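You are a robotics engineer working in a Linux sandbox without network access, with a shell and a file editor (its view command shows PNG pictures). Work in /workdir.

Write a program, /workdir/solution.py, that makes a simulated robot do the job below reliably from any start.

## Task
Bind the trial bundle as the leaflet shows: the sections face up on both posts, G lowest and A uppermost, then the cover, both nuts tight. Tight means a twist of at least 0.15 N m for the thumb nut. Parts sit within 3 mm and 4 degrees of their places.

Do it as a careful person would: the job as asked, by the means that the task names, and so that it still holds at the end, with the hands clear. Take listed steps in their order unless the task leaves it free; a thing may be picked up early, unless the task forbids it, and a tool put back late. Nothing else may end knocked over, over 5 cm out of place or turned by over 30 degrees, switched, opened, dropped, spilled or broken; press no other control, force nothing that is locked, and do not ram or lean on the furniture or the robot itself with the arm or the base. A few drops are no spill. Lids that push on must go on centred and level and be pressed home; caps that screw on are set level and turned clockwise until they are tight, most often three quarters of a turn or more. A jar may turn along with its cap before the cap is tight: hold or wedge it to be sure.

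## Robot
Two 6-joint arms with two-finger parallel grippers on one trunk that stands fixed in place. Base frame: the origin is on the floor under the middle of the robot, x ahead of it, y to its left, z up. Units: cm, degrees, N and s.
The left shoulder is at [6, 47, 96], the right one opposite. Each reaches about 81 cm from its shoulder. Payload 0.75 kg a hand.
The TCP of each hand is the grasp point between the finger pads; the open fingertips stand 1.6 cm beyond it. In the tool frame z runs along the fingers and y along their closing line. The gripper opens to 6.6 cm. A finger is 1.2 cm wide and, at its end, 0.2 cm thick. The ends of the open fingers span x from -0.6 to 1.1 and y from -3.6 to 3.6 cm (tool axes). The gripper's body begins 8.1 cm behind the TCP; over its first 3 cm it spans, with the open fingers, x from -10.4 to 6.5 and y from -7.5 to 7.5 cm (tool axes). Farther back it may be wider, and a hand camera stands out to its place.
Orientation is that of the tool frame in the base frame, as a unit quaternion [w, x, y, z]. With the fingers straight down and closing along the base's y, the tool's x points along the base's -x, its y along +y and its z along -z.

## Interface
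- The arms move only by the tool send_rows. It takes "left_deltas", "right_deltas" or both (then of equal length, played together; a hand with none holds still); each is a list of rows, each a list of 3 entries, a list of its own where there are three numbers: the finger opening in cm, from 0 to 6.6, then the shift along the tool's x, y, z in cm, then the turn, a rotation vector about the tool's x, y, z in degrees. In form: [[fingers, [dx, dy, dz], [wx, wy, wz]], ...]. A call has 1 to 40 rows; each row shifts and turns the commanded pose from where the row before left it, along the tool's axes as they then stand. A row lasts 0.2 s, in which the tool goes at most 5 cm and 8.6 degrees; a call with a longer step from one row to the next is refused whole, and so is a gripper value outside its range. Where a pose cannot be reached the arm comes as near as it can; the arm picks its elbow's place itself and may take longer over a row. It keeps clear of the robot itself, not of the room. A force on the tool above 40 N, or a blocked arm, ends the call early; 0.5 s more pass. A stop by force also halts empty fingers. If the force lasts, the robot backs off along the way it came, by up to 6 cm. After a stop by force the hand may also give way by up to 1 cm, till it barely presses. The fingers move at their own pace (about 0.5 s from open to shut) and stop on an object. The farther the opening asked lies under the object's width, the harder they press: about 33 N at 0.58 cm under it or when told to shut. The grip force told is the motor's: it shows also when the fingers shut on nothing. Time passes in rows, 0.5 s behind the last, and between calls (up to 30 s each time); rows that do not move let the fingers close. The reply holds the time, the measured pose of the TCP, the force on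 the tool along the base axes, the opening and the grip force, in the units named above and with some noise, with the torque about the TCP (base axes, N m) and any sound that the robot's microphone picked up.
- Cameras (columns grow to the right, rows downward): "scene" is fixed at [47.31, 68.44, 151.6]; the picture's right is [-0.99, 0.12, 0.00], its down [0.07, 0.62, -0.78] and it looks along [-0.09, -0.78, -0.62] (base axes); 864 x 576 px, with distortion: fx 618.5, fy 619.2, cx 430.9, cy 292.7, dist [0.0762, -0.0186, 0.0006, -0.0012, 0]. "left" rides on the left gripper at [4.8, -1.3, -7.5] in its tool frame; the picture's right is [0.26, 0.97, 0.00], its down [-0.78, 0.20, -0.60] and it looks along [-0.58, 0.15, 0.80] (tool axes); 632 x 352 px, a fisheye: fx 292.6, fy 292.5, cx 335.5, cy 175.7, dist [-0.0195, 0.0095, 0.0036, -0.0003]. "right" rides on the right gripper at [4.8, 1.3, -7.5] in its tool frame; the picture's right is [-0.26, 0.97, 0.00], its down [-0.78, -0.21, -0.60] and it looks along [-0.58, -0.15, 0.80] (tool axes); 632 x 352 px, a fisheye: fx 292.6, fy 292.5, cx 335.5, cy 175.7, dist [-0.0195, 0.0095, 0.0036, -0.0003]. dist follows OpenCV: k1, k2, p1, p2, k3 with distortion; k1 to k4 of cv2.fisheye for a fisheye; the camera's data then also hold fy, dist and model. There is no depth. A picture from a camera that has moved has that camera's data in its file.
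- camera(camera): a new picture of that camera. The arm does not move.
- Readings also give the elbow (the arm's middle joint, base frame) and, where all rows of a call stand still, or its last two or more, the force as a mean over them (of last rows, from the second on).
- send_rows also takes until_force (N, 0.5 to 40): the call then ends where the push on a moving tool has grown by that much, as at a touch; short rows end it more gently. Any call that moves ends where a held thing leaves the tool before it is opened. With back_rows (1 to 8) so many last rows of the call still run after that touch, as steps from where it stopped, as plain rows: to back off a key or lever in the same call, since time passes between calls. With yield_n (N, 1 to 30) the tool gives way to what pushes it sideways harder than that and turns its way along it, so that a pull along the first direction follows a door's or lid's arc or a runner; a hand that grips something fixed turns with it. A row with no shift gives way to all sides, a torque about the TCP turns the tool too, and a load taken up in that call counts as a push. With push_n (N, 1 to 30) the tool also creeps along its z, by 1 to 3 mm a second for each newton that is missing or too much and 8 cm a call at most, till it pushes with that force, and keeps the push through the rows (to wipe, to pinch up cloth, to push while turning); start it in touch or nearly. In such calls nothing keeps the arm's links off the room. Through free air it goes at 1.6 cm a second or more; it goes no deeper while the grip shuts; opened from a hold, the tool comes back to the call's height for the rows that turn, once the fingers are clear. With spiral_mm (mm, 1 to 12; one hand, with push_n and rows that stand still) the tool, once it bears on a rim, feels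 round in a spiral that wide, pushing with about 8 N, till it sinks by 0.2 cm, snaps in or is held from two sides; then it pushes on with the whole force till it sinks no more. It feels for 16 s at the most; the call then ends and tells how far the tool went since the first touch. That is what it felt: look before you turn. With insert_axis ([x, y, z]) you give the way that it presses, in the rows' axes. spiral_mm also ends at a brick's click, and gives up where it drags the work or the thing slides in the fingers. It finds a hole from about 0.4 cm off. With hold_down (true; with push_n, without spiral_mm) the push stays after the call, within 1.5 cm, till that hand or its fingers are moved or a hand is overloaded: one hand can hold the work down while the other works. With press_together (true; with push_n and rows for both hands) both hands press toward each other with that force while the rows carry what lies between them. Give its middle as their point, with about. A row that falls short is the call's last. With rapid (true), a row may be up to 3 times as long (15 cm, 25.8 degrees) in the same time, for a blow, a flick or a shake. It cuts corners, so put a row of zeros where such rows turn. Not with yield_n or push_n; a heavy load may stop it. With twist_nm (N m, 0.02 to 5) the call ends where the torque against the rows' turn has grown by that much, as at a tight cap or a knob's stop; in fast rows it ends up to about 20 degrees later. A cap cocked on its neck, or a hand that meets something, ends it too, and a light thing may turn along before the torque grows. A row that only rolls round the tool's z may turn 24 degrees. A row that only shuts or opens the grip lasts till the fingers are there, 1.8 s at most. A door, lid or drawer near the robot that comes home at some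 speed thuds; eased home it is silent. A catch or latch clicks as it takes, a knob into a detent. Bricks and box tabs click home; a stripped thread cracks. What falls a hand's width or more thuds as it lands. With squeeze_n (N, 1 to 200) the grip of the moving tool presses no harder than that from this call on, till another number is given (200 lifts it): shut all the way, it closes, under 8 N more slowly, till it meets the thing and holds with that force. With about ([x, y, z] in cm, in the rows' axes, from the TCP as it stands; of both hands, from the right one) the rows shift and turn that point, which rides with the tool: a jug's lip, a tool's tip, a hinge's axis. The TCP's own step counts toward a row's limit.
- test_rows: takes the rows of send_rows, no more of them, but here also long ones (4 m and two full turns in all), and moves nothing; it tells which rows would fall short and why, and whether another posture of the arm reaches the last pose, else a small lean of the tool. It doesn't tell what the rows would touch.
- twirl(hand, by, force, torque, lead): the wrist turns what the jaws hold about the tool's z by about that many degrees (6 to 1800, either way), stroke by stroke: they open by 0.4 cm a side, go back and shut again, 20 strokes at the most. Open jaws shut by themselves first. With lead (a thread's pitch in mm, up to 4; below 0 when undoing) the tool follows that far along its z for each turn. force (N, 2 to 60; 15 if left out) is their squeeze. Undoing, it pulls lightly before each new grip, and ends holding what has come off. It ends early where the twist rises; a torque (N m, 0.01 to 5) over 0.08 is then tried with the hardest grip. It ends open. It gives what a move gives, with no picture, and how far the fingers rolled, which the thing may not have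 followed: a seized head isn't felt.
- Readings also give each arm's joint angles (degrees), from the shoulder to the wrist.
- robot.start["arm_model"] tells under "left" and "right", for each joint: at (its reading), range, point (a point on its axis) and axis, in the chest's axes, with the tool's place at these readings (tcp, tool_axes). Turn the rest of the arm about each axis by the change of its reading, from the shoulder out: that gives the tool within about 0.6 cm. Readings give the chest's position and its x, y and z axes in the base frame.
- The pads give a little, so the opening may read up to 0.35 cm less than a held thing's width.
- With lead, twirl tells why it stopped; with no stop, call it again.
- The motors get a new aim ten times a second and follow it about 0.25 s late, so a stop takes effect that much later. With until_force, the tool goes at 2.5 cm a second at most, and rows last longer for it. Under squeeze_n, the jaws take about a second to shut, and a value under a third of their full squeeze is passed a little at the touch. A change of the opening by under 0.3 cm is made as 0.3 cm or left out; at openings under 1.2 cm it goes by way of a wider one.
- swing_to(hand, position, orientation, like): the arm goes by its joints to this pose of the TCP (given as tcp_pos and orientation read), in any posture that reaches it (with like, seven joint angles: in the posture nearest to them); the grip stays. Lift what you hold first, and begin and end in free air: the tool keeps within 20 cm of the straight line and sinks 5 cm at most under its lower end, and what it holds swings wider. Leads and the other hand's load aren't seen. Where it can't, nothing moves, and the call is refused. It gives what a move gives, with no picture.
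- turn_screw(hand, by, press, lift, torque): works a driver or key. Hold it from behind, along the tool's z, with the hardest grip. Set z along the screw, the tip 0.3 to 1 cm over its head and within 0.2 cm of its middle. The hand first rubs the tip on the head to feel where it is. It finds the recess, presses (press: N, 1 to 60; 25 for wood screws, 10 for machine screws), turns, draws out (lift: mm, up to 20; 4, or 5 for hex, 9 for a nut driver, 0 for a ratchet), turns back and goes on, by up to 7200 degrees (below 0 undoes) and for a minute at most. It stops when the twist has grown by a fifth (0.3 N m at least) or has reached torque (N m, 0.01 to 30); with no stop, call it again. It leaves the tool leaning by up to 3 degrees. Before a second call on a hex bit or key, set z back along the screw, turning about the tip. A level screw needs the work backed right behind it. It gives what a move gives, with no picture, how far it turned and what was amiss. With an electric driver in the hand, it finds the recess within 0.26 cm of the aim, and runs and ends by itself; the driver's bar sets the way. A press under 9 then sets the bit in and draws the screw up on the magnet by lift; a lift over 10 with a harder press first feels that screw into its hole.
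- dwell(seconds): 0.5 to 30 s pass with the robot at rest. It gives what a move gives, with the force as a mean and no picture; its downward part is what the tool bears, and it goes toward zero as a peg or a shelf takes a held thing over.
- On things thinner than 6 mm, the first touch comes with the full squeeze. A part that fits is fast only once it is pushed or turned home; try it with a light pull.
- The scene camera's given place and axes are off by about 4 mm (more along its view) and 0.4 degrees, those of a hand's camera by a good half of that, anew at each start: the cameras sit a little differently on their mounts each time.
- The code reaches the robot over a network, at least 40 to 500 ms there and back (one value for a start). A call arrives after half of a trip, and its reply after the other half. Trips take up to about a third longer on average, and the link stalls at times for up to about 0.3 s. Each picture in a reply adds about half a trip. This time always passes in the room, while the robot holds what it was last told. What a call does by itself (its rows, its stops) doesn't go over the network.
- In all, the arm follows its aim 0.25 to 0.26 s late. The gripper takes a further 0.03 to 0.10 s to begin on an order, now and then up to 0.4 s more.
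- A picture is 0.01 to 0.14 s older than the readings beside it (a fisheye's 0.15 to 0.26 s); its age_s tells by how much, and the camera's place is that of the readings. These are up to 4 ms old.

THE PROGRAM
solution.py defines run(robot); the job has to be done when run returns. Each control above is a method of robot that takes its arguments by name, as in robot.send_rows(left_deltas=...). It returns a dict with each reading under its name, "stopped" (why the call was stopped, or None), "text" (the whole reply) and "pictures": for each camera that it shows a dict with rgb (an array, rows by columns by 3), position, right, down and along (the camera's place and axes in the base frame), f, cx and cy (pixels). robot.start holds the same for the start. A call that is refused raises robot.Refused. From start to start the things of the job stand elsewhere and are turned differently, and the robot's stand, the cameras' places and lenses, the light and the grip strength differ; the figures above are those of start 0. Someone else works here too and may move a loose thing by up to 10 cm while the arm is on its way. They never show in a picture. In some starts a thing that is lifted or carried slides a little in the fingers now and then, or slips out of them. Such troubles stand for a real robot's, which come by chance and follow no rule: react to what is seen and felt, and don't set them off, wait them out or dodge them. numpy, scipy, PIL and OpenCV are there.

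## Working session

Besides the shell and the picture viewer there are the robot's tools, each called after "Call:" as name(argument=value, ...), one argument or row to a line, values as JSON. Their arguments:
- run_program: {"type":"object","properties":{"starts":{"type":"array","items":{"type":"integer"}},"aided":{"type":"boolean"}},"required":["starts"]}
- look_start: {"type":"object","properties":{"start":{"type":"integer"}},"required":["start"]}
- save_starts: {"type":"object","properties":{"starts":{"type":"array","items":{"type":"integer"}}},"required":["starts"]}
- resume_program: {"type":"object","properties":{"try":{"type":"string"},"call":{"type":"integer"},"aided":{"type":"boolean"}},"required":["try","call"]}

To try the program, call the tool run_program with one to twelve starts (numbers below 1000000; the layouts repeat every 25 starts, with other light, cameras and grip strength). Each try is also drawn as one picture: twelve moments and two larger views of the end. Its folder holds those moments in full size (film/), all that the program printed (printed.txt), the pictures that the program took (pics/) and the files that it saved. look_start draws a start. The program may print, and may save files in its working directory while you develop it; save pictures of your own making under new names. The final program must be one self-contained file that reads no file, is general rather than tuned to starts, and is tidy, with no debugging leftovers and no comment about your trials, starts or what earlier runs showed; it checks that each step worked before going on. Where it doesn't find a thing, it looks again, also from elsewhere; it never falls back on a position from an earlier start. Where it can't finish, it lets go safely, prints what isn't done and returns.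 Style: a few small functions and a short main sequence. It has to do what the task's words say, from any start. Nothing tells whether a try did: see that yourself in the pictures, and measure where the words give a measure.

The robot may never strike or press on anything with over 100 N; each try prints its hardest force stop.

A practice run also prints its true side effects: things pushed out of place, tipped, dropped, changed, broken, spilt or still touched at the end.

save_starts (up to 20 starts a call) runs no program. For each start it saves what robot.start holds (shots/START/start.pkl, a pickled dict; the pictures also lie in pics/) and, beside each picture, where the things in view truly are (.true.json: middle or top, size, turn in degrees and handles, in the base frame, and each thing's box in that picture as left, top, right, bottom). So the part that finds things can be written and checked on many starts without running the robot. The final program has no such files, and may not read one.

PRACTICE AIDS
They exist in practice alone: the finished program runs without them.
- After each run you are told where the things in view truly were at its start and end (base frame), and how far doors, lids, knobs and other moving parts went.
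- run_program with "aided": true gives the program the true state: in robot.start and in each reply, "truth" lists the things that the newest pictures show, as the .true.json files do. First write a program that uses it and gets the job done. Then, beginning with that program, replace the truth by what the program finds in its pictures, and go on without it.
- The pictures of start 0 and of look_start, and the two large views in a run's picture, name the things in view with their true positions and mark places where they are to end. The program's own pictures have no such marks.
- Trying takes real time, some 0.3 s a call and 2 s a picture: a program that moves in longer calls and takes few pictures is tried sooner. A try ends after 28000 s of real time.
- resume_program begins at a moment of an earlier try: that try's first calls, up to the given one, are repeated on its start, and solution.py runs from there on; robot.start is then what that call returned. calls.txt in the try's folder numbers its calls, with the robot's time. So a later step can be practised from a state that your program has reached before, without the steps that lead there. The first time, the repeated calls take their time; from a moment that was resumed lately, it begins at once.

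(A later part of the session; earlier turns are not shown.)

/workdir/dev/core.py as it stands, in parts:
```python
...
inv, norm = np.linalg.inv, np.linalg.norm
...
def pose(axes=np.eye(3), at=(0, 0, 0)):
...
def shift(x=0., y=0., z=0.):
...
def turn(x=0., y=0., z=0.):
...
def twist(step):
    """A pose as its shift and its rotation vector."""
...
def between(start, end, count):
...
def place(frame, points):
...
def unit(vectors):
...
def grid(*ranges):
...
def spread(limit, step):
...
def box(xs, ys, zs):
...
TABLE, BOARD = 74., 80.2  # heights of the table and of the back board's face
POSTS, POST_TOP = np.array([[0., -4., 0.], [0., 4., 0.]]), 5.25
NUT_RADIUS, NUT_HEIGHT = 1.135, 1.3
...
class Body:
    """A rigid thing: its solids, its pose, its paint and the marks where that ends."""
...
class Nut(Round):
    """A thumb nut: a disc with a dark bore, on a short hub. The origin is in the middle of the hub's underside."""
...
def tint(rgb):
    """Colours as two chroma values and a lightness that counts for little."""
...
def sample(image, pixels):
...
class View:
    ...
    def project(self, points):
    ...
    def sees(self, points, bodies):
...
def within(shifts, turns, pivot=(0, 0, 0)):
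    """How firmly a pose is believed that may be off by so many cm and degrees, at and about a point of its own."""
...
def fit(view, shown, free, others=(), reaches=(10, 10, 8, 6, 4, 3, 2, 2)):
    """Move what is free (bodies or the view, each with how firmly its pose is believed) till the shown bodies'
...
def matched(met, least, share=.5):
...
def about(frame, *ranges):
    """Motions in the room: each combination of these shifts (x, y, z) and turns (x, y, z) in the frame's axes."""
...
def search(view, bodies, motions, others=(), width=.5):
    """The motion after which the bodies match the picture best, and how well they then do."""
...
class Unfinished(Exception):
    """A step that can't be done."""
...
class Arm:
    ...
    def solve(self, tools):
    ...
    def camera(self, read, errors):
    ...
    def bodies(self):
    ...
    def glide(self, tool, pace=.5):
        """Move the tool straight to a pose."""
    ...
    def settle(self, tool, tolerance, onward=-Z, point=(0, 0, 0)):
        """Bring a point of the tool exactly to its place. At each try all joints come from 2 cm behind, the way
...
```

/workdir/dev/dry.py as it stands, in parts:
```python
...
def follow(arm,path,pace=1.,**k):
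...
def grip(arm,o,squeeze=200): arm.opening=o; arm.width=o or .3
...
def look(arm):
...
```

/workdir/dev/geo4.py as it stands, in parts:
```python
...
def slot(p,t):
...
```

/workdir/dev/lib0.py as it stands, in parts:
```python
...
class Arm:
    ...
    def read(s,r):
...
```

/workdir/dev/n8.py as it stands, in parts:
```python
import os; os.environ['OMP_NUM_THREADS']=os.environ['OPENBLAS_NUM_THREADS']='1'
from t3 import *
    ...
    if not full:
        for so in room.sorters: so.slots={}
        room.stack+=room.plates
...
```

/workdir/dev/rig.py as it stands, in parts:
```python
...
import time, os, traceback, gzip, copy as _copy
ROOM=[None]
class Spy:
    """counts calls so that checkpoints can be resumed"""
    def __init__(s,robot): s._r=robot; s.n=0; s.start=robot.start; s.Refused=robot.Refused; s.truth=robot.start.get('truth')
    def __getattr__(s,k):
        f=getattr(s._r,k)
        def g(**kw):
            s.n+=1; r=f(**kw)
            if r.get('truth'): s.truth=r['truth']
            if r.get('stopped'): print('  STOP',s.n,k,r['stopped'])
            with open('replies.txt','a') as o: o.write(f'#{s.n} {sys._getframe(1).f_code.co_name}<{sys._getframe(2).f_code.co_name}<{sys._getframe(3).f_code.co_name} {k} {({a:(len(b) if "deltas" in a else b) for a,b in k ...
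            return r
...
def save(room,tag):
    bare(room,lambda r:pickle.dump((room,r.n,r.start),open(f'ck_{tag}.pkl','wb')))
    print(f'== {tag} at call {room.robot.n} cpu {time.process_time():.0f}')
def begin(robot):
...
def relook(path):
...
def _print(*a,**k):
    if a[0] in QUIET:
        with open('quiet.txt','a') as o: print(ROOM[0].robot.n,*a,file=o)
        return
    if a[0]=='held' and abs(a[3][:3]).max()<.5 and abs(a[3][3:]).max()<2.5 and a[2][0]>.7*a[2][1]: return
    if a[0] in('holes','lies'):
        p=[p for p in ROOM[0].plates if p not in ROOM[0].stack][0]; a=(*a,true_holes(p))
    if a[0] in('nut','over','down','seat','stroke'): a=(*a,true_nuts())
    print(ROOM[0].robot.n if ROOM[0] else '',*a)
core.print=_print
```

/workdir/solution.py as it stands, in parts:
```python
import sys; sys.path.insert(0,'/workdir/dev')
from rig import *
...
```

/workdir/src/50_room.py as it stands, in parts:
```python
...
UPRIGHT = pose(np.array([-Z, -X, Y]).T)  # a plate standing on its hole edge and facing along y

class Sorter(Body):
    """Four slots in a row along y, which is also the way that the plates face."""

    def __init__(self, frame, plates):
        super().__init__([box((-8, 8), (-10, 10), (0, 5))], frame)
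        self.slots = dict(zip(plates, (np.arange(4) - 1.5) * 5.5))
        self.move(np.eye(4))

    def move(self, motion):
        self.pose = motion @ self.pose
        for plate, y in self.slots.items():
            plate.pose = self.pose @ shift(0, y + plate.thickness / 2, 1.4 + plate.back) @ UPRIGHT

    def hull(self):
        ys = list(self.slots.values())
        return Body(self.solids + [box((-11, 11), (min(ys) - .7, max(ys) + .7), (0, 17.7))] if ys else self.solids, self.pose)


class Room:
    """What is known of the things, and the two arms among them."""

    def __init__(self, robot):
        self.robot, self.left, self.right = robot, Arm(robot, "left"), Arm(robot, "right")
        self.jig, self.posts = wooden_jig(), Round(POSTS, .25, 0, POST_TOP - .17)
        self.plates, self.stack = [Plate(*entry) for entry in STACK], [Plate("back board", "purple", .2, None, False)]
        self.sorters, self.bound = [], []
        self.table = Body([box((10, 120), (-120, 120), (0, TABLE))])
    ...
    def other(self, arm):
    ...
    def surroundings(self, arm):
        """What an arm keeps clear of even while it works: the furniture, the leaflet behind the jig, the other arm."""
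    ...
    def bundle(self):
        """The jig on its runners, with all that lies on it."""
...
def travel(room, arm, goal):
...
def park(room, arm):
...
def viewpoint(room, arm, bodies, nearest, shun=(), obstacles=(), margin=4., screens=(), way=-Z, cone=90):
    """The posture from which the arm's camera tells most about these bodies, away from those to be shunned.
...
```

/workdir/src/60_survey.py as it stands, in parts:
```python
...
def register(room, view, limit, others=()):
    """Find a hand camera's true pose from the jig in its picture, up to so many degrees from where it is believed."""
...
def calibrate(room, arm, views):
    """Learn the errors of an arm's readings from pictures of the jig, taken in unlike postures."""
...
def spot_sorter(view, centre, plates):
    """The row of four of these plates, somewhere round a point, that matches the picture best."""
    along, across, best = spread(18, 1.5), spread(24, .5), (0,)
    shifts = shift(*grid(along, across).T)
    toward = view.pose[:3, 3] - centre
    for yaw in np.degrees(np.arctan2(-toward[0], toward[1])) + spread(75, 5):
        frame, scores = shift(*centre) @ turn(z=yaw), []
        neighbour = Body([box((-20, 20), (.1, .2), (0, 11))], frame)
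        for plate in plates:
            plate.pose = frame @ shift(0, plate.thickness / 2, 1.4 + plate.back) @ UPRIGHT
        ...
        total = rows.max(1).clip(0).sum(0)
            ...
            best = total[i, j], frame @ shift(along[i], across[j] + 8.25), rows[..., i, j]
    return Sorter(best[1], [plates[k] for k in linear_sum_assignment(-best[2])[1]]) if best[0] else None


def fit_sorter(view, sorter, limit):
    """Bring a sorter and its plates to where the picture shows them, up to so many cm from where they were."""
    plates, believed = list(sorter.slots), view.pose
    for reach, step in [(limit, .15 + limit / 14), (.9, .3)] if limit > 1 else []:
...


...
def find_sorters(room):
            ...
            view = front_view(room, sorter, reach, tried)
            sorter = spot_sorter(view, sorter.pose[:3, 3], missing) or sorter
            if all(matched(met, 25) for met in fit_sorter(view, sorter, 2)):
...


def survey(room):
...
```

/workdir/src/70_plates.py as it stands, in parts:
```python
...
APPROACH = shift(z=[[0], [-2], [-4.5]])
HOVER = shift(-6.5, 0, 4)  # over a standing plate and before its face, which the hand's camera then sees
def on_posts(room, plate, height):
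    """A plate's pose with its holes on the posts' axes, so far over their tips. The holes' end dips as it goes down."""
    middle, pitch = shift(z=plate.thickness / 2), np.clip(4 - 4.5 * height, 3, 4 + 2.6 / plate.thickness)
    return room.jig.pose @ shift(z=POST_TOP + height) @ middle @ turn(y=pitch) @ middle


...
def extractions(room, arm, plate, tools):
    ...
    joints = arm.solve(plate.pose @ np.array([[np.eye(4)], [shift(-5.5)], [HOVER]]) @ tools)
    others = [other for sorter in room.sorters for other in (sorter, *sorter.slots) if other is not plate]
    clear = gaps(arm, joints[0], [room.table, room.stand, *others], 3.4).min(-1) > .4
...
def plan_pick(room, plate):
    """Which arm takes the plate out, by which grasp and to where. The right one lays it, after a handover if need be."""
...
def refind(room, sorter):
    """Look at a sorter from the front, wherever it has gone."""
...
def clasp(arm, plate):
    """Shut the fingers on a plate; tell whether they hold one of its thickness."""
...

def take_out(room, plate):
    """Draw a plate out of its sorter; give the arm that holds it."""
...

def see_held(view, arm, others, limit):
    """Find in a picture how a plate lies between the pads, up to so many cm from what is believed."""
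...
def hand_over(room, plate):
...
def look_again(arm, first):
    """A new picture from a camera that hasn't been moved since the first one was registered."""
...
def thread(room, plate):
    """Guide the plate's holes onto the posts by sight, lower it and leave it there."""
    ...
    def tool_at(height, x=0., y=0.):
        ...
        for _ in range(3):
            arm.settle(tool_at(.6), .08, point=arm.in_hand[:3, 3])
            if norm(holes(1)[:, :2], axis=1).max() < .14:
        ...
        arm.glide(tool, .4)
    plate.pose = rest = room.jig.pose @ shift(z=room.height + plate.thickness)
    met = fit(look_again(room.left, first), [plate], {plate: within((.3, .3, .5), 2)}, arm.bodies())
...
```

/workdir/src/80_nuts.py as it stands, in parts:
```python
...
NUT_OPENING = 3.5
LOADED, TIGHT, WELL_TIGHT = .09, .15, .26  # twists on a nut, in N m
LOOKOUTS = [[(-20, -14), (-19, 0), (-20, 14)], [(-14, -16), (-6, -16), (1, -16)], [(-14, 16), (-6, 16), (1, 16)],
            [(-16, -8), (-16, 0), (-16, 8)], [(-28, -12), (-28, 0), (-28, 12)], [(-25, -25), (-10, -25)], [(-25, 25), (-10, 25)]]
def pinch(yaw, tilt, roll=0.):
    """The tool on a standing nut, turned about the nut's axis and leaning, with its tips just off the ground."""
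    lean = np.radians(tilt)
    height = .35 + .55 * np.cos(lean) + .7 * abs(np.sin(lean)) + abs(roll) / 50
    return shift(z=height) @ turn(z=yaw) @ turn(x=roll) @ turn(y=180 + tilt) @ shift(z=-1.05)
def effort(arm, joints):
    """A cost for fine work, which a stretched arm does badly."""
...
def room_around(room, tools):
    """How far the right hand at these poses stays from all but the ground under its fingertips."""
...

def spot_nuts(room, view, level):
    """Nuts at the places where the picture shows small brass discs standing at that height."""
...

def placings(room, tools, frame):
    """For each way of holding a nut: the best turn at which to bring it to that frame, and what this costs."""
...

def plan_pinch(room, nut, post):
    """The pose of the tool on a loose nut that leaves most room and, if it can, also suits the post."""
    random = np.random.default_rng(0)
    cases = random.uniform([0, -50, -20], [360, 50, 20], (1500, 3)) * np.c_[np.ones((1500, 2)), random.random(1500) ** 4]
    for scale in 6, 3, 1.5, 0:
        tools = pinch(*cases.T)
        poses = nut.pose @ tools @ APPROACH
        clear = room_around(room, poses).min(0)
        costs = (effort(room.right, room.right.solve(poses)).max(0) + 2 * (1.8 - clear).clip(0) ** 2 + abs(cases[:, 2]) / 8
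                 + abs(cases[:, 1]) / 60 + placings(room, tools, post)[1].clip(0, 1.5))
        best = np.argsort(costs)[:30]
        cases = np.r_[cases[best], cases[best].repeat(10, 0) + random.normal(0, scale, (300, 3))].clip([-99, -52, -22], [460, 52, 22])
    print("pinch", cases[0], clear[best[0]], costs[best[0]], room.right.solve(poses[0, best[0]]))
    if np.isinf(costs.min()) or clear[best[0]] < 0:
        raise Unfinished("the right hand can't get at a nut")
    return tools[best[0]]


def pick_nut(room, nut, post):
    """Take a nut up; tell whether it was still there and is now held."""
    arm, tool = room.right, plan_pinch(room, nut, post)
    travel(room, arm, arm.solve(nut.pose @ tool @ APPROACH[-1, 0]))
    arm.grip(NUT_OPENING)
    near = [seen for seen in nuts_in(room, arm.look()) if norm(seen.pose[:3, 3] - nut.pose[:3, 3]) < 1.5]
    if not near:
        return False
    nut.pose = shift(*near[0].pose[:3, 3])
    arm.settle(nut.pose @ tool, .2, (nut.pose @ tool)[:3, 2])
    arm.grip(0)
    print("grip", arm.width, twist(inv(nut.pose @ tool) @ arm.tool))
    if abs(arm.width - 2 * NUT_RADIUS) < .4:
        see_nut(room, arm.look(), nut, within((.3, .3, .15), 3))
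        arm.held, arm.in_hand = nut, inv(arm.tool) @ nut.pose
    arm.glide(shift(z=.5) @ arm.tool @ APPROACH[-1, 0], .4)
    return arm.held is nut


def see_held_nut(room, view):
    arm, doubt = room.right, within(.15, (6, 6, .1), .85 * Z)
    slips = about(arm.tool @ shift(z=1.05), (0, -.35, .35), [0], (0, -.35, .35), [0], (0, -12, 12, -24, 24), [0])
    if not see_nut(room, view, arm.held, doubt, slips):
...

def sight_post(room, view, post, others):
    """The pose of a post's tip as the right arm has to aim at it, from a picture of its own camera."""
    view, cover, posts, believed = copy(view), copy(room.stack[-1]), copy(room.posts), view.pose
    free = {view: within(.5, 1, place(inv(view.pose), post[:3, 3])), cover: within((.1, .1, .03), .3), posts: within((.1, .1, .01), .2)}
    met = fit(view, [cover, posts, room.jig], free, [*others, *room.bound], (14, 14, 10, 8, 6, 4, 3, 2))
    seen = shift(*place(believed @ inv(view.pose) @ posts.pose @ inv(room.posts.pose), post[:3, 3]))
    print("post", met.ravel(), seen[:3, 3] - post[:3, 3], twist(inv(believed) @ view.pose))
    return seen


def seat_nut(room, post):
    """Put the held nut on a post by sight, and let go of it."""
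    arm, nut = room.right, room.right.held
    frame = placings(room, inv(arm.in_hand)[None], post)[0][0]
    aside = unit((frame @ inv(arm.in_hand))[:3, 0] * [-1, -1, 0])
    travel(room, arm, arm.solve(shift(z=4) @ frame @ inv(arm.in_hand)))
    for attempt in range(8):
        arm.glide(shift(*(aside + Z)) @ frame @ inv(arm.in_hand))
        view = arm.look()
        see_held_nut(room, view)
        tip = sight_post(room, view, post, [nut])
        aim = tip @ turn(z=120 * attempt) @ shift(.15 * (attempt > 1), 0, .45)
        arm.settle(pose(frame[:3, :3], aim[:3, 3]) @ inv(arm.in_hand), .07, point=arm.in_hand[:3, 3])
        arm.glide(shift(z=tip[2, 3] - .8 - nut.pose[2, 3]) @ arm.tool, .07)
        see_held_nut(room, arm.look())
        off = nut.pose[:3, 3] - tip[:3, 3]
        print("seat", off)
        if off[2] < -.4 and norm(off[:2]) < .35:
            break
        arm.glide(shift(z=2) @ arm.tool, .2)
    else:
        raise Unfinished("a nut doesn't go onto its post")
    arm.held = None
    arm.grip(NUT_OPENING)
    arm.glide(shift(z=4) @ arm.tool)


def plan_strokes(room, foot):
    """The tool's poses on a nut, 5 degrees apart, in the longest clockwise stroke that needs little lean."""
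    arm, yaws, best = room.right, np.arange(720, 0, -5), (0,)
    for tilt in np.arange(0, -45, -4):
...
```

```bash
cd /workdir && python - <<'E'
p='src/50_room.py'; s=open(p).read()
a=s.index("class Sorter(Body):"); b=s.index("class Room:")
s=s[:a]+'''class Sorter(Body):
    """Four slots in a row along y, which is also the way that the plates face."""

    def __init__(self, frame, plates):
        super().__init__([box((-8, 8), (-10, 10), (0, 5))], frame)
        self.plates = list(plates)
        for plate, y in zip(plates, (np.arange(4) - 1.5) * 5.5):
            plate.pose = frame @ shift(0, y + plate.thickness / 2, 1.4 + plate.back) @ UPRIGHT

    def move(self, motion):
        for body in self, *self.plates:
            body.pose = motion @ body.pose

    def hull(self):
        if not self.plates:
            return self
        points = np.concatenate([place(inv(self.pose) @ plate.pose, solid.points) for plate in self.plates for solid in plate.solids])
        return Body(self.solids + [box(*np.c_[points.min(0) - .3, points.max(0) + .3])], self.pose)


'''+s[b:]
s=s.replace("sorter.slots","sorter.plates")
open(p,'w').write(s)
p='src/60_survey.py'; s=open(p).read()
s=s.replace("list(sorter.slots)","sorter.plates").replace("sorter.slots","sorter.plates")
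s=s.replace("    return Sorter(best[1], [plates[k] for k in linear_sum_assignment(-best[2])[1]]) if best[0] else None","    return Sorter(best[1], [plates[k] for k in linear_sum_assignment(-best[2])[1]])")
s=s.replace("along, across, best = spread(18, 1.5), spread(24, .5), (0,)","along, across, best = spread(18, 1.5), spread(24, .5), (-1,)")
s=s.replace("sorter = spot_sorter(view, sorter.pose[:3, 3], missing) or sorter","sorter = spot_sorter(view, sorter.pose[:3, 3], missing)")
open(p,'w').write(s)

p='src/70_plates.py'; s=open(p).read()
s=s.replace("list(sorter.slots)","sorter.plates").replace("sorter.slots","sorter.plates")
s=s.replace('''    """A plate's pose with its holes on the posts' axes, so far over their tips. The holes' end dips as it goes down."""
    middle, pitch = shift(z=plate.thickness / 2), np.clip(4 - 4.5 * height, 3, 4 + 2.6 / plate.thickness)
''','''    """A plate's pose with its holes on the posts' axes, so far over their tips. It slopes down to the holes: more
    once they are on, and more where the wrist has to stay over the robot's stand."""
    least = np.interp(room.jig.pose[0, 3], (45, 50), (7, 3))
    middle, pitch = shift(z=plate.thickness / 2), np.interp(height, (-1.2, -.4), (min(9.4, 4 + 2.6 / plate.thickness), least))
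''')
a=s.index("def take_out("); b=s.index("def see_held(")
s=s[:a]+'''def see_standing(view, sorter, plate):
    """Find a plate that has shifted in its slot."""
    others, foot = [sorter, *(other for other in sorter.plates if other is not plate)], plate.pose
    motions = about(foot, (0, -.8), spread(5, .5), spread(1, .5), [0], spread(12, 3), spread(9, 4.5))
    plate.pose = search(view, [plate], motions, others, .4)[0] @ foot
    met = fit(view, [plate], {plate: within(.7, 3)}, others)
    print("standing", plate.name, met[0], twist(inv(foot) @ plate.pose))
    if not matched(met, 40):
        plate.pose = foot
    return matched(met, 40)


def take_out(room, plate):
    """Draw a plate out of its sorter; give the arm that holds it."""
    sorter, shifted = next(sorter for sorter in room.sorters if plate in sorter.plates), False
    for attempt in range(6):
        arm, tool, end = plan_pick(room, plate)
        end, before = inv(plate.pose) @ end, plate.pose
        park(room, room.other(arm))
        arm.grip(6.6)
        travel(room, arm, arm.solve(plate.pose @ HOVER @ tool))
        view = arm.look()
        found = shifted and see_standing(view, sorter, plate)
        if not found:
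            met = fit_sorter(view, sorter, 1)
            print("hover", plate.name, arm.hand, met.ravel(), twist(inv(before) @ plate.pose))
            found = matched(met, 30) or (attempt and met[:, 1].sum() < 60)
        if not found:
            refind(room, sorter)
            shifted = attempt > 0
            continue
        start, shifted = plate.pose, True
        arm.grip(3.4)
        arm.glide(start @ shift(-5.5) @ tool)
        arm.settle(start @ tool, .25, (start @ tool)[:3, 2])
        with suppress(Dropped):
            if clasp(arm, plate):
                arm.glide(start @ shift(-5.5) @ tool, .35)
                arm.glide(start @ end @ tool, .5)
                sorter.plates.remove(plate)
                return arm
        plate.pose = start
        arm.grip(3.4)
        arm.glide(shift(z=6) @ arm.tool)
    raise Unfinished(f"{plate.name} can't be taken")


'''+s[b:]
a=s.index("    plate.pose = rest = room.jig.pose"); 
s=s[:a]+'''    if not lies_flat(room, plate, first):
        press_down(room, plate)
        if not lies_flat(room, plate, first):
            raise Unfinished(f"{plate.name} doesn't lie flat on the posts")
    room.stack.append(plate)


def lies_flat(room, plate, first):
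    plate.pose = rest = room.jig.pose @ shift(z=room.height + plate.thickness)
    met = fit(look_again(room.left, first), [plate], {plate: within((.3, .3, .5), 2)}, room.right.bodies())
    miss, plate.pose = twist(inv(rest) @ plate.pose), rest
    print("lies", met[0], miss)
    return matched(met, 50, .4) and norm(miss[:2]) < .6 and miss[2] < .4


def press_down(room, plate):
    """Push a plate that hangs on the posts down with the shut fingertips."""
    arm, spot = room.right, plate.pose @ shift(-4.5)
    tools = spot @ pinch(*grid(np.arange(0, 360, 15), spread(40, 10)).T)
    tool = tools[np.argmin(effort(arm, arm.solve(tools)) + tools[:, 2, 2] + 9 * (room_around(room, tools) < 1))]
    away = arm.joints
    travel(room, arm, arm.solve(shift(0, 0, POST_TOP + 2 - room.height) @ tool))
    arm.grip(0)
    arm.follow(arm.solve(between(arm.tool, shift(z=-.8) @ tool, 4)), .15, until_force=15)
    arm.glide(shift(0, 0, POST_TOP + 2 - room.height) @ tool)
    travel(room, arm, away)


def lay(room, plate):
    if take_out(room, plate) is room.left:
        hand_over(room, plate)
    thread(room, plate)


'''
s=s.replace("arm.settle(tool_at(.6), .08","arm.settle(tool_at(.5), .08")
open(p,'w').write(s)

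p='src/80_nuts.py'; s=open(p).read()
a=s.index("def spot_nuts("); b=s.index("def placings(")
s=s[:a]+'''def spot_nuts(room, view):
    """Nuts at the places, on the table or on the cover, where the picture shows small brass discs."""
    xs, ys = np.arange(-38, 9, .25), spread(42, .25)
    feet = grid(xs, ys, [TABLE - BOARD])
    feet[(abs(feet[:, 0] + 6.2) < 7.7) & (abs(feet[:, 1]) < 10.8), 2] = room.height
    feet = place(room.jig.pose, feet).reshape(len(xs), len(ys), 3)
    points = feet + .8 * Z
    sight = unit(points - view.pose[:3, 3])
    side = unit(np.cross(Z, sight))
    ways = [np.cos(angle) * side + np.sin(angle) * np.cross(sight, side) for angle in np.radians(np.arange(0, 360, 45))]
    brass = ((view.tint[..., 1] - 1.2 * view.tint[..., 0] - .25) / .2).clip(0, 1)
    inside, around = (np.mean([sample(brass, view.project(points + radius * way)) for way in ways], axis=0) for radius in (.6, 1.7))
    score = cv2.GaussianBlur(inside - 1.3 * around, (0, 0), 1)
    peaks = np.flatnonzero((score == cv2.dilate(score, np.ones((13, 13)))) & (score > .45))
    peaks = peaks[np.argsort(-score.flat[peaks])]
    feet, points, sight = (each.reshape(-1, 3)[peaks] for each in (feet, points, sight))
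    screens = [room.bundle(), *room.sorters, *room.surroundings(room.right)]
    shown = view.sees(points, screens) & view.clear(points + 5 * sight, room.bound) if len(peaks) else []
    print("spots", score.flat[peaks][shown], feet[shown].ravel())
    return [Nut(shift(*foot)) for foot in feet[shown]]


def see_nut(room, view, nut, doubt, motions=(np.eye(4),)):
    """Fit a nut to a picture, starting after each of these motions, of which the first is the likeliest.
    Tell whether the best fit is good."""
    tries, screens = [Nut(motion @ nut.pose) for motion in motions], [room.bundle(), room.stand, *room.sorters]
    mets = [fit(view, [each], {each: doubt}, screens, (8, 6, 4, 3, 2, 2))[0] for each in tries]
    best = np.argmax([2 * found - shown - 5 * (i > 0) for i, (found, shown) in enumerate(mets)])
    print("nut", best, mets[best], tries[best].pose[:3, 3], tries[best].pose[:3, 2])
    if matched(mets[best], 16, .55):
        nut.pose = tries[best].pose
    return matched(mets[best], 16, .55)


def nuts_in(room, view):
    """The loose nuts that a picture shows."""
    nearby = shift(*grid((0, -.3, .3), (0, -.3, .3)).T)
    return [nut for nut in spot_nuts(room, view)[:4] if see_nut(room, view, nut, within((.6, .6, .15), .5), nearby)]


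def find_nut(room):
    arm, tried = room.right, []
    arm.grip(6.6)
    for spots in LOOKOUTS * 2:
        ghosts = [Nut(room.jig.pose @ shift(x, y, TABLE - BOARD)) for x, y in spots]
        screens = [room.bundle(), room.stand, *room.sorters]
        tried.append(viewpoint(room, arm, ghosts, 24, tried, screens=screens, cone=50))
        travel(room, arm, tried[-1])
        view = arm.look()
        if register(room, exact := copy(view), 3, room.bound):
            arm.calibrate(view := exact)
        if nuts := nuts_in(room, view):
            return nuts[0]
    raise Unfinished("a nut is not found")


'''+s[b:]
a=s.index("def plan_pinch("); b=s.index("def sight_post(")
s=s[:a]+'''def plan_pinch(room, nut, post):
    """The pose of the tool on a loose nut that leaves most room and, if it can, also suits the post."""
    random = np.random.default_rng(0)
    cases = random.uniform([0, -50, -20], [360, 50, 20], (2500, 3)) * np.c_[np.ones((2500, 2)), random.random(2500) ** 4]
    for scale in 6, 3, 1.5, .7, 0:
        tools = pinch(*cases.T)
        poses = nut.pose @ tools @ APPROACH
        clear = room_around(room, poses).min(0)
        costs = (effort(room.right, room.right.solve(poses)).max(0) + 2 * (1.8 - clear).clip(0) ** 2 - 20 * clear.clip(None, 0)
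                 + abs(cases[:, 2]) / 8 + abs(cases[:, 1]) / 60 + placings(room, tools, post)[1].clip(0, 1.5))
        best = np.argsort(costs)[:30]
        cases = np.r_[cases[best], cases[best].repeat(10, 0) + random.normal(0, scale, (300, 3))].clip([-99, -52, -22], [460, 52, 22])
    print("pinch", cases[0], clear[best[0]], costs[best[0]], room.right.solve(poses[0, best[0]]))
    if np.isinf(costs.min()) or clear[best[0]] < -.7:
        raise Unfinished("the right hand can't get at a nut")
    return tools[best[0]]


def squared(tool, nut):
    """How a nut lies in the hand once the pads have centred it and squared it up."""
    seen = inv(tool) @ nut.pose @ shift(z=.85)
    return shift(seen[0, 3], 0, seen[2, 3]) @ turn(y=np.degrees(np.arctan2(seen[0, 2], seen[2, 2]))) @ shift(z=-.85)


def pick_nut(room, nut, post):
    """Take a nut up, from its last known place if there is one; give the pose of the tool on it."""
    arm = room.right
    for _ in range(8):
        nut = nut or find_nut(room)
        tool, aimed = plan_pinch(room, nut, post), nut.pose[:3, 3]
        travel(room, arm, arm.solve(nut.pose @ tool @ APPROACH[-1, 0]))
        arm.grip(NUT_OPENING)
        nut = min(nuts_in(room, arm.look()), key=lambda seen: norm(seen.pose[:3, 3] - aimed), default=None)
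        if not nut or norm(nut.pose[:3, 3] - aimed) > 1.5:
            continue
        nut.pose = shift(*nut.pose[:3, 3])
        arm.settle(nut.pose @ tool, .2, (nut.pose @ tool)[:3, 2])
        arm.grip(0)
        print("grip", arm.width, twist(inv(nut.pose @ tool) @ arm.tool))
        if abs(arm.width - 2 * NUT_RADIUS) < .4:
            arm.held, arm.in_hand = nut, squared(arm.tool, nut)
        else:
            arm.grip(NUT_OPENING)
        with suppress(Dropped):
            arm.glide(shift(z=.5) @ arm.tool @ APPROACH[-1, 0], .4)
        if arm.held:
            return tool
    raise Unfinished("a nut can't be taken up")


def see_held_nut(room, view):
    arm, doubt = room.right, within((.15, .1, .15), (2, 6, .1), .85 * Z)
    slips = about(arm.tool @ shift(z=1.05), (0, -.35, .35), [0], (0, -.35, .35), [0], (0, -12, 12, -24, 24), [0])
    if not see_nut(room, view, arm.held, doubt, slips):
        return False
    arm.in_hand = inv(arm.tool) @ arm.held.pose
    return True


def release_nut(arm):
    arm.held = None
    arm.grip(NUT_OPENING)
    arm.glide(arm.tool @ APPROACH[-1, 0])


def rest_nut(room):
    """Stand the held nut on the cover, to take it anew from there."""
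    arm, nut = room.right, room.right.held
    frame = placings(room, inv(arm.in_hand)[None], room.jig.pose @ shift(-8, 0, room.height))[0][0]
    travel(room, arm, arm.solve(shift(z=3) @ frame @ inv(arm.in_hand)))
    see_held_nut(room, arm.look())
    arm.settle(shift(z=.3) @ frame @ inv(arm.in_hand), .4, point=arm.in_hand[:3, 3])
    arm.glide(shift(z=frame[2, 3] - .1 - nut.pose[2, 3]) @ arm.tool, .07)
    release_nut(arm)
    return Nut(shift(*frame[:3, 3]))


'''+s[b:]
a=s.index("def sight_post(")
s=s[:a]+'''def sight_post(room, view, post, others):
    """Where a post's tip is for the right arm, from a picture of its own camera."""
    tries = []
    for start in shift(*grid((0, -.6, .6), (0, -.6, .6)).T):
        moved, cover, posts = copy(view), copy(room.stack[-1]), copy(room.posts)
        moved.pose = start @ view.pose
        free = {moved: within(.5, 1, place(inv(view.pose), post[:3, 3])), cover: within((.1, .1, .03), .3), posts: within((.1, .1, .01), .2)}
        met = fit(moved, [cover, posts, room.jig], free, [*others, *room.bound], (14, 14, 10, 8, 6, 4, 3, 2))
        seen = place(view.pose @ inv(moved.pose) @ posts.pose @ inv(room.posts.pose), post[:3, 3])
        tries.append(((1, 3, 0) @ met @ (2, -1), seen, met))
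        if matched(met[0], 40, .65) and matched(met[1], 10, .75):
            break
    _, seen, met = max(tries, key=lambda entry: entry[0])
    print("post", len(tries), met.ravel(), seen - post[:3, 3])
    return seen


def seat_nut(room, post):
    """Put the held nut on a post by sight and let go of it; tell whether it went on."""
    arm, nut = room.right, room.right.held
    frame = placings(room, inv(arm.in_hand)[None], post)[0][0]
    aside = unit((frame @ inv(arm.in_hand))[:3, 0] * [-1, -1, 0])
    travel(room, arm, arm.solve(shift(z=4) @ frame @ inv(arm.in_hand)))
    for attempt in range(3):
        arm.glide(shift(*(aside + Z)) @ frame @ inv(arm.in_hand))
        view = arm.look()
        if not see_held_nut(room, view) or (attempt and nut.pose[2, 2] < np.cos(np.radians(7))):
            break
        tip = sight_post(room, view, post, [nut])
        arm.settle(pose(frame[:3, :3], tip + .45 * Z) @ inv(arm.in_hand), .07, point=arm.in_hand[:3, 3])
        arm.glide(shift(z=tip[2] - .8 - nut.pose[2, 3]) @ arm.tool, .07)
        seen = see_held_nut(room, arm.look())
        off = nut.pose[:3, 3] - tip
        print("seat", off)
        if seen and off[2] < -.4 and norm(off[:2]) < .35:
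            release_nut(arm)
            return True
        arm.glide(shift(z=2) @ arm.tool, .2)
    return False


def plan_strokes(room, foot):
    """The tool's poses on a nut, 5 degrees apart, in the longest clockwise stroke that needs little lean."""
    arm, yaws, best = room.right, np.arange(720, 0, -5), (0,)
    for tilt in np.arange(0, -45, -4):
        tools = foot @ pinch(yaws, tilt)
        good = (effort(arm, arm.solve(tools)) < .5) & (room_around(room, tools) > 1.2)
        for run in np.split(np.arange(len(yaws)), np.flatnonzero(np.diff(good)) + 1):
            if good[run[0]] and min(len(run), 60) + tilt / 5 > best[0]:
                best = min(len(run), 60) + tilt / 5, pinch(yaws[run[:60]], tilt)
                plan = tilt, yaws[run[:60]][[0, -1]]
    if not best[0]:
        raise Unfinished("the right hand can't turn a nut on its post")
    print("strokes", *plan)
    return best[1]


def stroke(arm, tools, careful_from):
    """Turn the gripped nut through these poses; from the given one on in short steps, till it is well tight or the
    pads slip. Give how many poses were passed, the greatest twist felt, and whether the pads slipped."""
    done, felt, narrowest, across = 0, 0, arm.width, (inv(tools[0]) @ arm.tool)[0, 3]
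    while done < len(tools) - 1:
        path = tools[done + 1:max(done + 3, careful_from) + 1]
        went, done = arm.follow(arm.solve(path)), done + len(path)
        felt = max(felt, now := arm.reply["right_torque"] @ arm.told[:3, 2] / arm.told[2, 2])
        drift, narrowest = (inv(tools[done]) @ arm.tool)[0, 3] - across, min(narrowest, arm.width)
        slipped = not went or abs(drift) > .55 or arm.width > narrowest + .08 or arm.width < 1.8
        LOG.append(f"{5 * done}:{now:.2f}/{drift:.1f}/{arm.width}")
        if slipped or felt > well_tight(tools[0]):
            break
    return done, felt, slipped


def well_tight(tool):
    """The twist to be felt on a tight nut: more with a leaning tool, which also feels other loads."""
    return 2 * TIGHT + .25 * norm(tool[:2, 2])


LOG = []


def screw_down(room, post):
    """Turn a nut clockwise, stroke by stroke, till it is well tight or the hardest grip can do no more.
    Tell whether it sat on its post."""
    arm, foot, nut = room.right, shift(z=room.height - POST_TOP) @ post, Nut(shift(z=-.65) @ post)
    tools = plan_strokes(room, foot)
    travel(room, arm, arm.solve(shift(z=4) @ foot @ tools[0]))
    arm.glide(shift(z=2) @ foot @ tools[0])
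    if not see_nut(room, arm.look(), nut, within(.4, .5), shift(*grid((0, -.4, .4), (0, -.4, .4)).T)):
        return False
    tools, turned, slips = shift(*nut.pose[:2, 3], nut.pose[2, 3] - .45) @ tools, 0, 0
    while turned < 2 * RUN_DOWN:
        arm.settle(tools[0], .25)
        arm.grip(0)
        if abs(arm.width - 2 * NUT_RADIUS) > .4:
            break
        done, felt, slipped = stroke(arm, tools, 0 if slips else (RUN_DOWN - turned) // 5)
        turned, slips = turned + 5 * done, slips + (slipped and felt > TIGHT)
        print("stroke", turned, *LOG, "SLIP" * bool(slipped))
        LOG.clear()
        arm.grip(NUT_OPENING)
        if slips > 1 or (felt > well_tight(tools[0]) and turned > RUN_DOWN):
            room.bound.append(Nut(foot))
            release_nut(arm)
            return True
        arm.follow(arm.solve(shift(z=1.5) @ tools[done::-1]))
    release_nut(arm)
    return False


def bind(room, post):
    """Put a nut on the post whose tip has this pose, and tighten it."""
    nut = None
    for _ in range(8):
        try:
            tool = pick_nut(room, nut, post)
            handy = abs(tool[2, 1]) < .07 and tool[2, 2] < -.85 and placings(room, tool[None], post)[1][0] < 1.5
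            if not ((nut or handy) and seat_nut(room, post)):
                nut = rest_nut(room)
            elif screw_down(room, post):
                return
            else:
                nut = None
        except Dropped:
            nut = None
    raise Unfinished("a nut is not tight")


'''
s=s.replace('''LOADED, TIGHT, WELL_TIGHT = .09, .15, .26  # twists on a nut, in N m
''','''TIGHT = .15  # N m
RUN_DOWN = 1950  # a nut turns freely by at least so many degrees before it meets the cover
''')
s=s.replace("abs(np.sin(lean)) + abs(roll) / 50","abs(np.sin(lean)) + abs(roll) / 36")
open(p,'w').write(s)

p='dev/rig.py'; s=open(p).read()
s=s.replace("    print(ROOM[0].robot.n if ROOM[0] else '',*a)\n","    log(ROOM[0].robot.n if ROOM[0] else '',*a)\n")
s=s.replace("ROOM=[None]\n","""ROOM=[None]
def log(*a):
    if not ROOM[0]: return print(*a)
    with open('log.txt','a') as o: print(*a,file=o)
""")
s=s.replace("    print(f'== {tag} at call","    log(f'== {tag} at call")
s=s.replace("print('  STOP',s.n,k,r['stopped'])","print('  STOP',s.n,k,r['stopped'][:70]); log('  STOP',s.n,k,r['stopped'],[(t['name'][:9],t['centre'],t['tilt']) for t in s.truth or []])")
s=s.replace("            with open('replies.txt'","            if 'heard' in r.get('text','') or 'sound' in r.get('text',''): log('  SOUND',s.n,[l for l in r['text'].split('\\n') if 'heard' in l or 'sound' in l])\n            with open('replies.txt'")
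open(p,'w').write(s)
E
sed -i 's/x\.slots/x.plates/g; s/s\.slots/s.plates/g; s/so\.slots={}/so.plates=[]/' dev/dry.py dev/n8.py
cat > dev/sol_main.py <<'E'
import sys; sys.path.insert(0,'/workdir/dev')
import os; os.environ['OMP_NUM_THREADS']=os.environ['OPENBLAS_NUM_THREADS']='1'
from rig import *
def run(robot):
    room=begin(robot)
    try:
        survey(room); save(room,'survey')
        for plate in room.plates:
            lay(room,plate); save(room,plate.name[-1])
        park(room,room.left)
        for i,post in enumerate(POSTS):
            bind(room,room.jig.pose@shift(*(post+POST_TOP*Z))); save(room,f'n{i}')
        park(room,room.right); print('DONE')
    except Exception as e:
        log(traceback.format_exc()); print('FAIL',room.robot.n,repr(e),'<'.join(f.name for f in traceback.extract_tb(e.__traceback__)[::-1][:6]))
        for c in 'scene','left','right': room.robot.camera(camera=c)
E
cp dev/sol_main.py solution.py; dev/build.sh; cd dev; cat > b2.py <<'E'
from rig import *
import glob
for run in '026_start0','026_start3','026_start4','026_start11':
    for f in sorted(glob.glob(f'/workdir/runs/{run}/look*.pkl')):
        room,arm,v,truth=relook(f[9:])
        if len(room.stack)==9 and arm is room.right and not arm.held:
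            for so in room.sorters: so.plates=[]
            room.robot=None
            t=time.time(); core.print=lambda *a:(a[0]=='spots') and print('   ',*a)
            print(run,f[-7:-4],[n.pose[:3,3] for n in nuts_in(room,v)],[t['centre'] for t in truth if t['name'].startswith('thumb')],round(time.time()-t,1))
E
python b2.py | cut -c1-200
```

```text
    spots [0.92] [ 38.34 -21.94  74.  ]
026_start0 429 [array([ 38.24, -21.96,  73.98])] [[38.1, -22.7, 74.6]] 0.3
    spots [0.46] [ 38.34 -21.69  74.  ]
026_start0 433 [array([ 38.38, -22.16,  73.96])] [[38.1, -22.7, 74.6]] 0.3
    spots [0.46] [ 38.09 -21.94  74.  ]
026_start0 438 [array([ 38.27, -22.43,  74.01])] [[37.8, -22.9, 74.7]] 0.3
    spots [0.7] [ 60.55 -11.59  84.2 ]
026_start0 473 [array([ 60.21, -11.99,  84.27])] [[59.7, -14.0, 85.4]] 0.3
    spots [] []
026_start0 647 [] [[59.6, -14.1, 85.0]] 0.1
    spots [0.93 0.66] [ 31.36 -20.76  74.    44.47  -0.08  74.  ]
026_start3 413 [array([ 31.21, -20.77,  73.99]), array([44.76, -0.18, 73.99])] [[31.6, -20.9, 74.6], [45.0, -0.3, 74.6]] 0.5
    spots [0.65] [ 31.36 -20.76  74.  ]
026_start3 417 [array([ 31.23, -20.83,  73.93])] [[31.6, -20.9, 74.6], [45.0, -0.3, 74.6]] 0.3
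    spots [0.5] [ 31.36 -20.51  74.  ]
026_start3 422 [array([ 31.37, -20.83,  74.02])] [[31.7, -20.9, 74.7], [45.0, -0.3, 74.6]] 0.4
    spots [] []
026_start3 442 [] [[54.7, -19.0, 85.4], [45.0, -0.3, 74.6]] 0.1
    spots [] []
026_start3 554 [] [[54.6, -19.1, 85.0], [45.0, -0.3, 74.6]] 0.1
    spots [] []
026_start3 557 [] [[54.6, -19.1, 85.0], [45.0, -0.3, 74.6]] 0.1
    spots [0.93] [44.72 -0.08 74.  ]
026_start3 560 [array([44.65, -0.18, 73.97])] [[54.6, -19.1, 85.0], [45.0, -0.3, 74.6]] 0.3
    spots [0.79] [44.97 -0.08 74.  ]
026_start3 565 [array([44.77, -0.14, 73.97])] [[54.6, -19.1, 85.0], [45.0, -0.3, 74.6]] 0.3
    spots [0.53] [44.97 -0.08 74.  ]
026_start3 572 [array([45.01, -0.42, 74.01])] [[54.6, -19.1, 85.0], [45.2, -0.5, 74.8]] 0.4
    spots [0.92] [ 28.53 -23.86  74.  ]
026_start4 377 [array([ 28.61, -23.95,  73.98])] [[31.6, -11.5, 74.6], [29.5, -24.7, 74.6]] 0.3
    spots [0.91 0.73] [ 28.78 -24.11  74.    30.55 -11.12  74.  ]
026_start4 381 [array([ 28.66, -23.96,  73.97]), array([ 30.77, -10.68,  74.02])] [[31.6, -11.5, 74.6], [29.5, -24.7, 74.6]] 0.5
    spots [0.85] [ 28.78 -24.36  74.  ]
026_start4 388 [array([ 28.61, -24.1 ,  74.02])] [[31.6, -11.5, 74.6], [29.5, -24.9, 74.7]] 0.3
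    spots [] []
026_start4 410 [] [[31.6, -11.5, 74.6], [49.7, -24.0, 85.4]] 0.1
    spots [0.93] [ 30.8  -10.62  74.  ]
026_start4 493 [array([ 30.74, -10.71,  73.98])] [[31.6, -11.5, 74.6], [49.7, -24.1, 85.0]] 0.3
    spots [0.85] [ 30.8  -10.62  74.  ]
026_start4 497 [array([ 30.77, -10.69,  73.96])] [[31.6, -11.5, 74.6], [49.7, -24.1, 85.0]] 0.3
    spots [0.51] [ 30.3  -10.37  74.  ]
026_start4 504 [array([ 30.78, -10.4 ,  74.01])] [[31.7, -11.2, 74.7], [49.7, -24.1, 85.0]] 0.3
    spots [] []
026_start4 526 [] [[49.7, -16.0, 85.4], [49.7, -24.0, 85.0]] 0.1
    spots [0.68] [ 44.01 -15.53  74.  ]
026_start11 442 [array([ 44.19, -15.59,  73.98])] [[43.2, -14.7, 74.6], [43.7, -7.2, 74.6]] 0.3
    spots [0.93 0.48] [ 44.77  -8.28  74.    43.76 -15.53  74.  ]
026_start11 446 [array([44.66, -8.28, 73.98]), array([ 44.21, -15.74,  73.96])] [[43.2, -14.7, 74.6], [43.7, -7.2, 74.6]] 0.5
    spots [0.92] [44.77 -8.28 74.  ]
026_start11 451 [array([44.68, -8.3 , 74.03])] [[43.3, -14.9, 74.7], [43.7, -7.2, 74.6]] 0.4
    spots [] []
026_start11 473 [] [[59.7, -24.0, 85.4], [43.7, -7.2, 74.6]] 0.2
    spots [0.92] [44.77 -8.53 74.  ]
026_start11 598 [array([44.73, -8.39, 73.98])] [[59.7, -24.1, 84.9], [43.7, -7.2, 74.6]] 0.3
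    spots [0.84] [44.27 -8.78 74.  ]
026_start11 602 [array([44.67, -8.44, 73.98])] [[59.7, -24.1, 84.9], [43.7, -7.2, 74.6]] 0.3
    spots [0.96] [44.52 -8.28 74.  ]
026_start11 606 [array([44.37, -8.34, 73.98])] [[59.7, -24.1, 84.9], [43.7, -7.2, 74.6]] 0.3
    spots [0.85] [44.27 -8.78 74.  ]
026_start11 610 [array([44.72, -8.41, 73.96])] [[59.7, -24.1, 84.9], [43.7, -7.2, 74.6]] 0.3
    spots [0.96] [44.52 -8.28 74.  ]
026_start11 614 [array([44.38, -8.34, 73.99])] [[59.7, -24.1, 84.9], [43.7, -7.2, 74.6]] 0.3
    spots [0.84] [44.27 -8.53 74.  ]
026_start11 618 [array([44.71, -8.4 , 73.98])] [[59.7, -24.1, 84.9], [43.7, -7.2, 74.6]] 0.3
    spots [0.54] [44.02 -8.78 74.  ]
026_start11 625 [array([44.11, -8.78, 74.11])] [[59.7, -24.1, 84.9], [43.7, -7.3, 74.7]] 0.3
```

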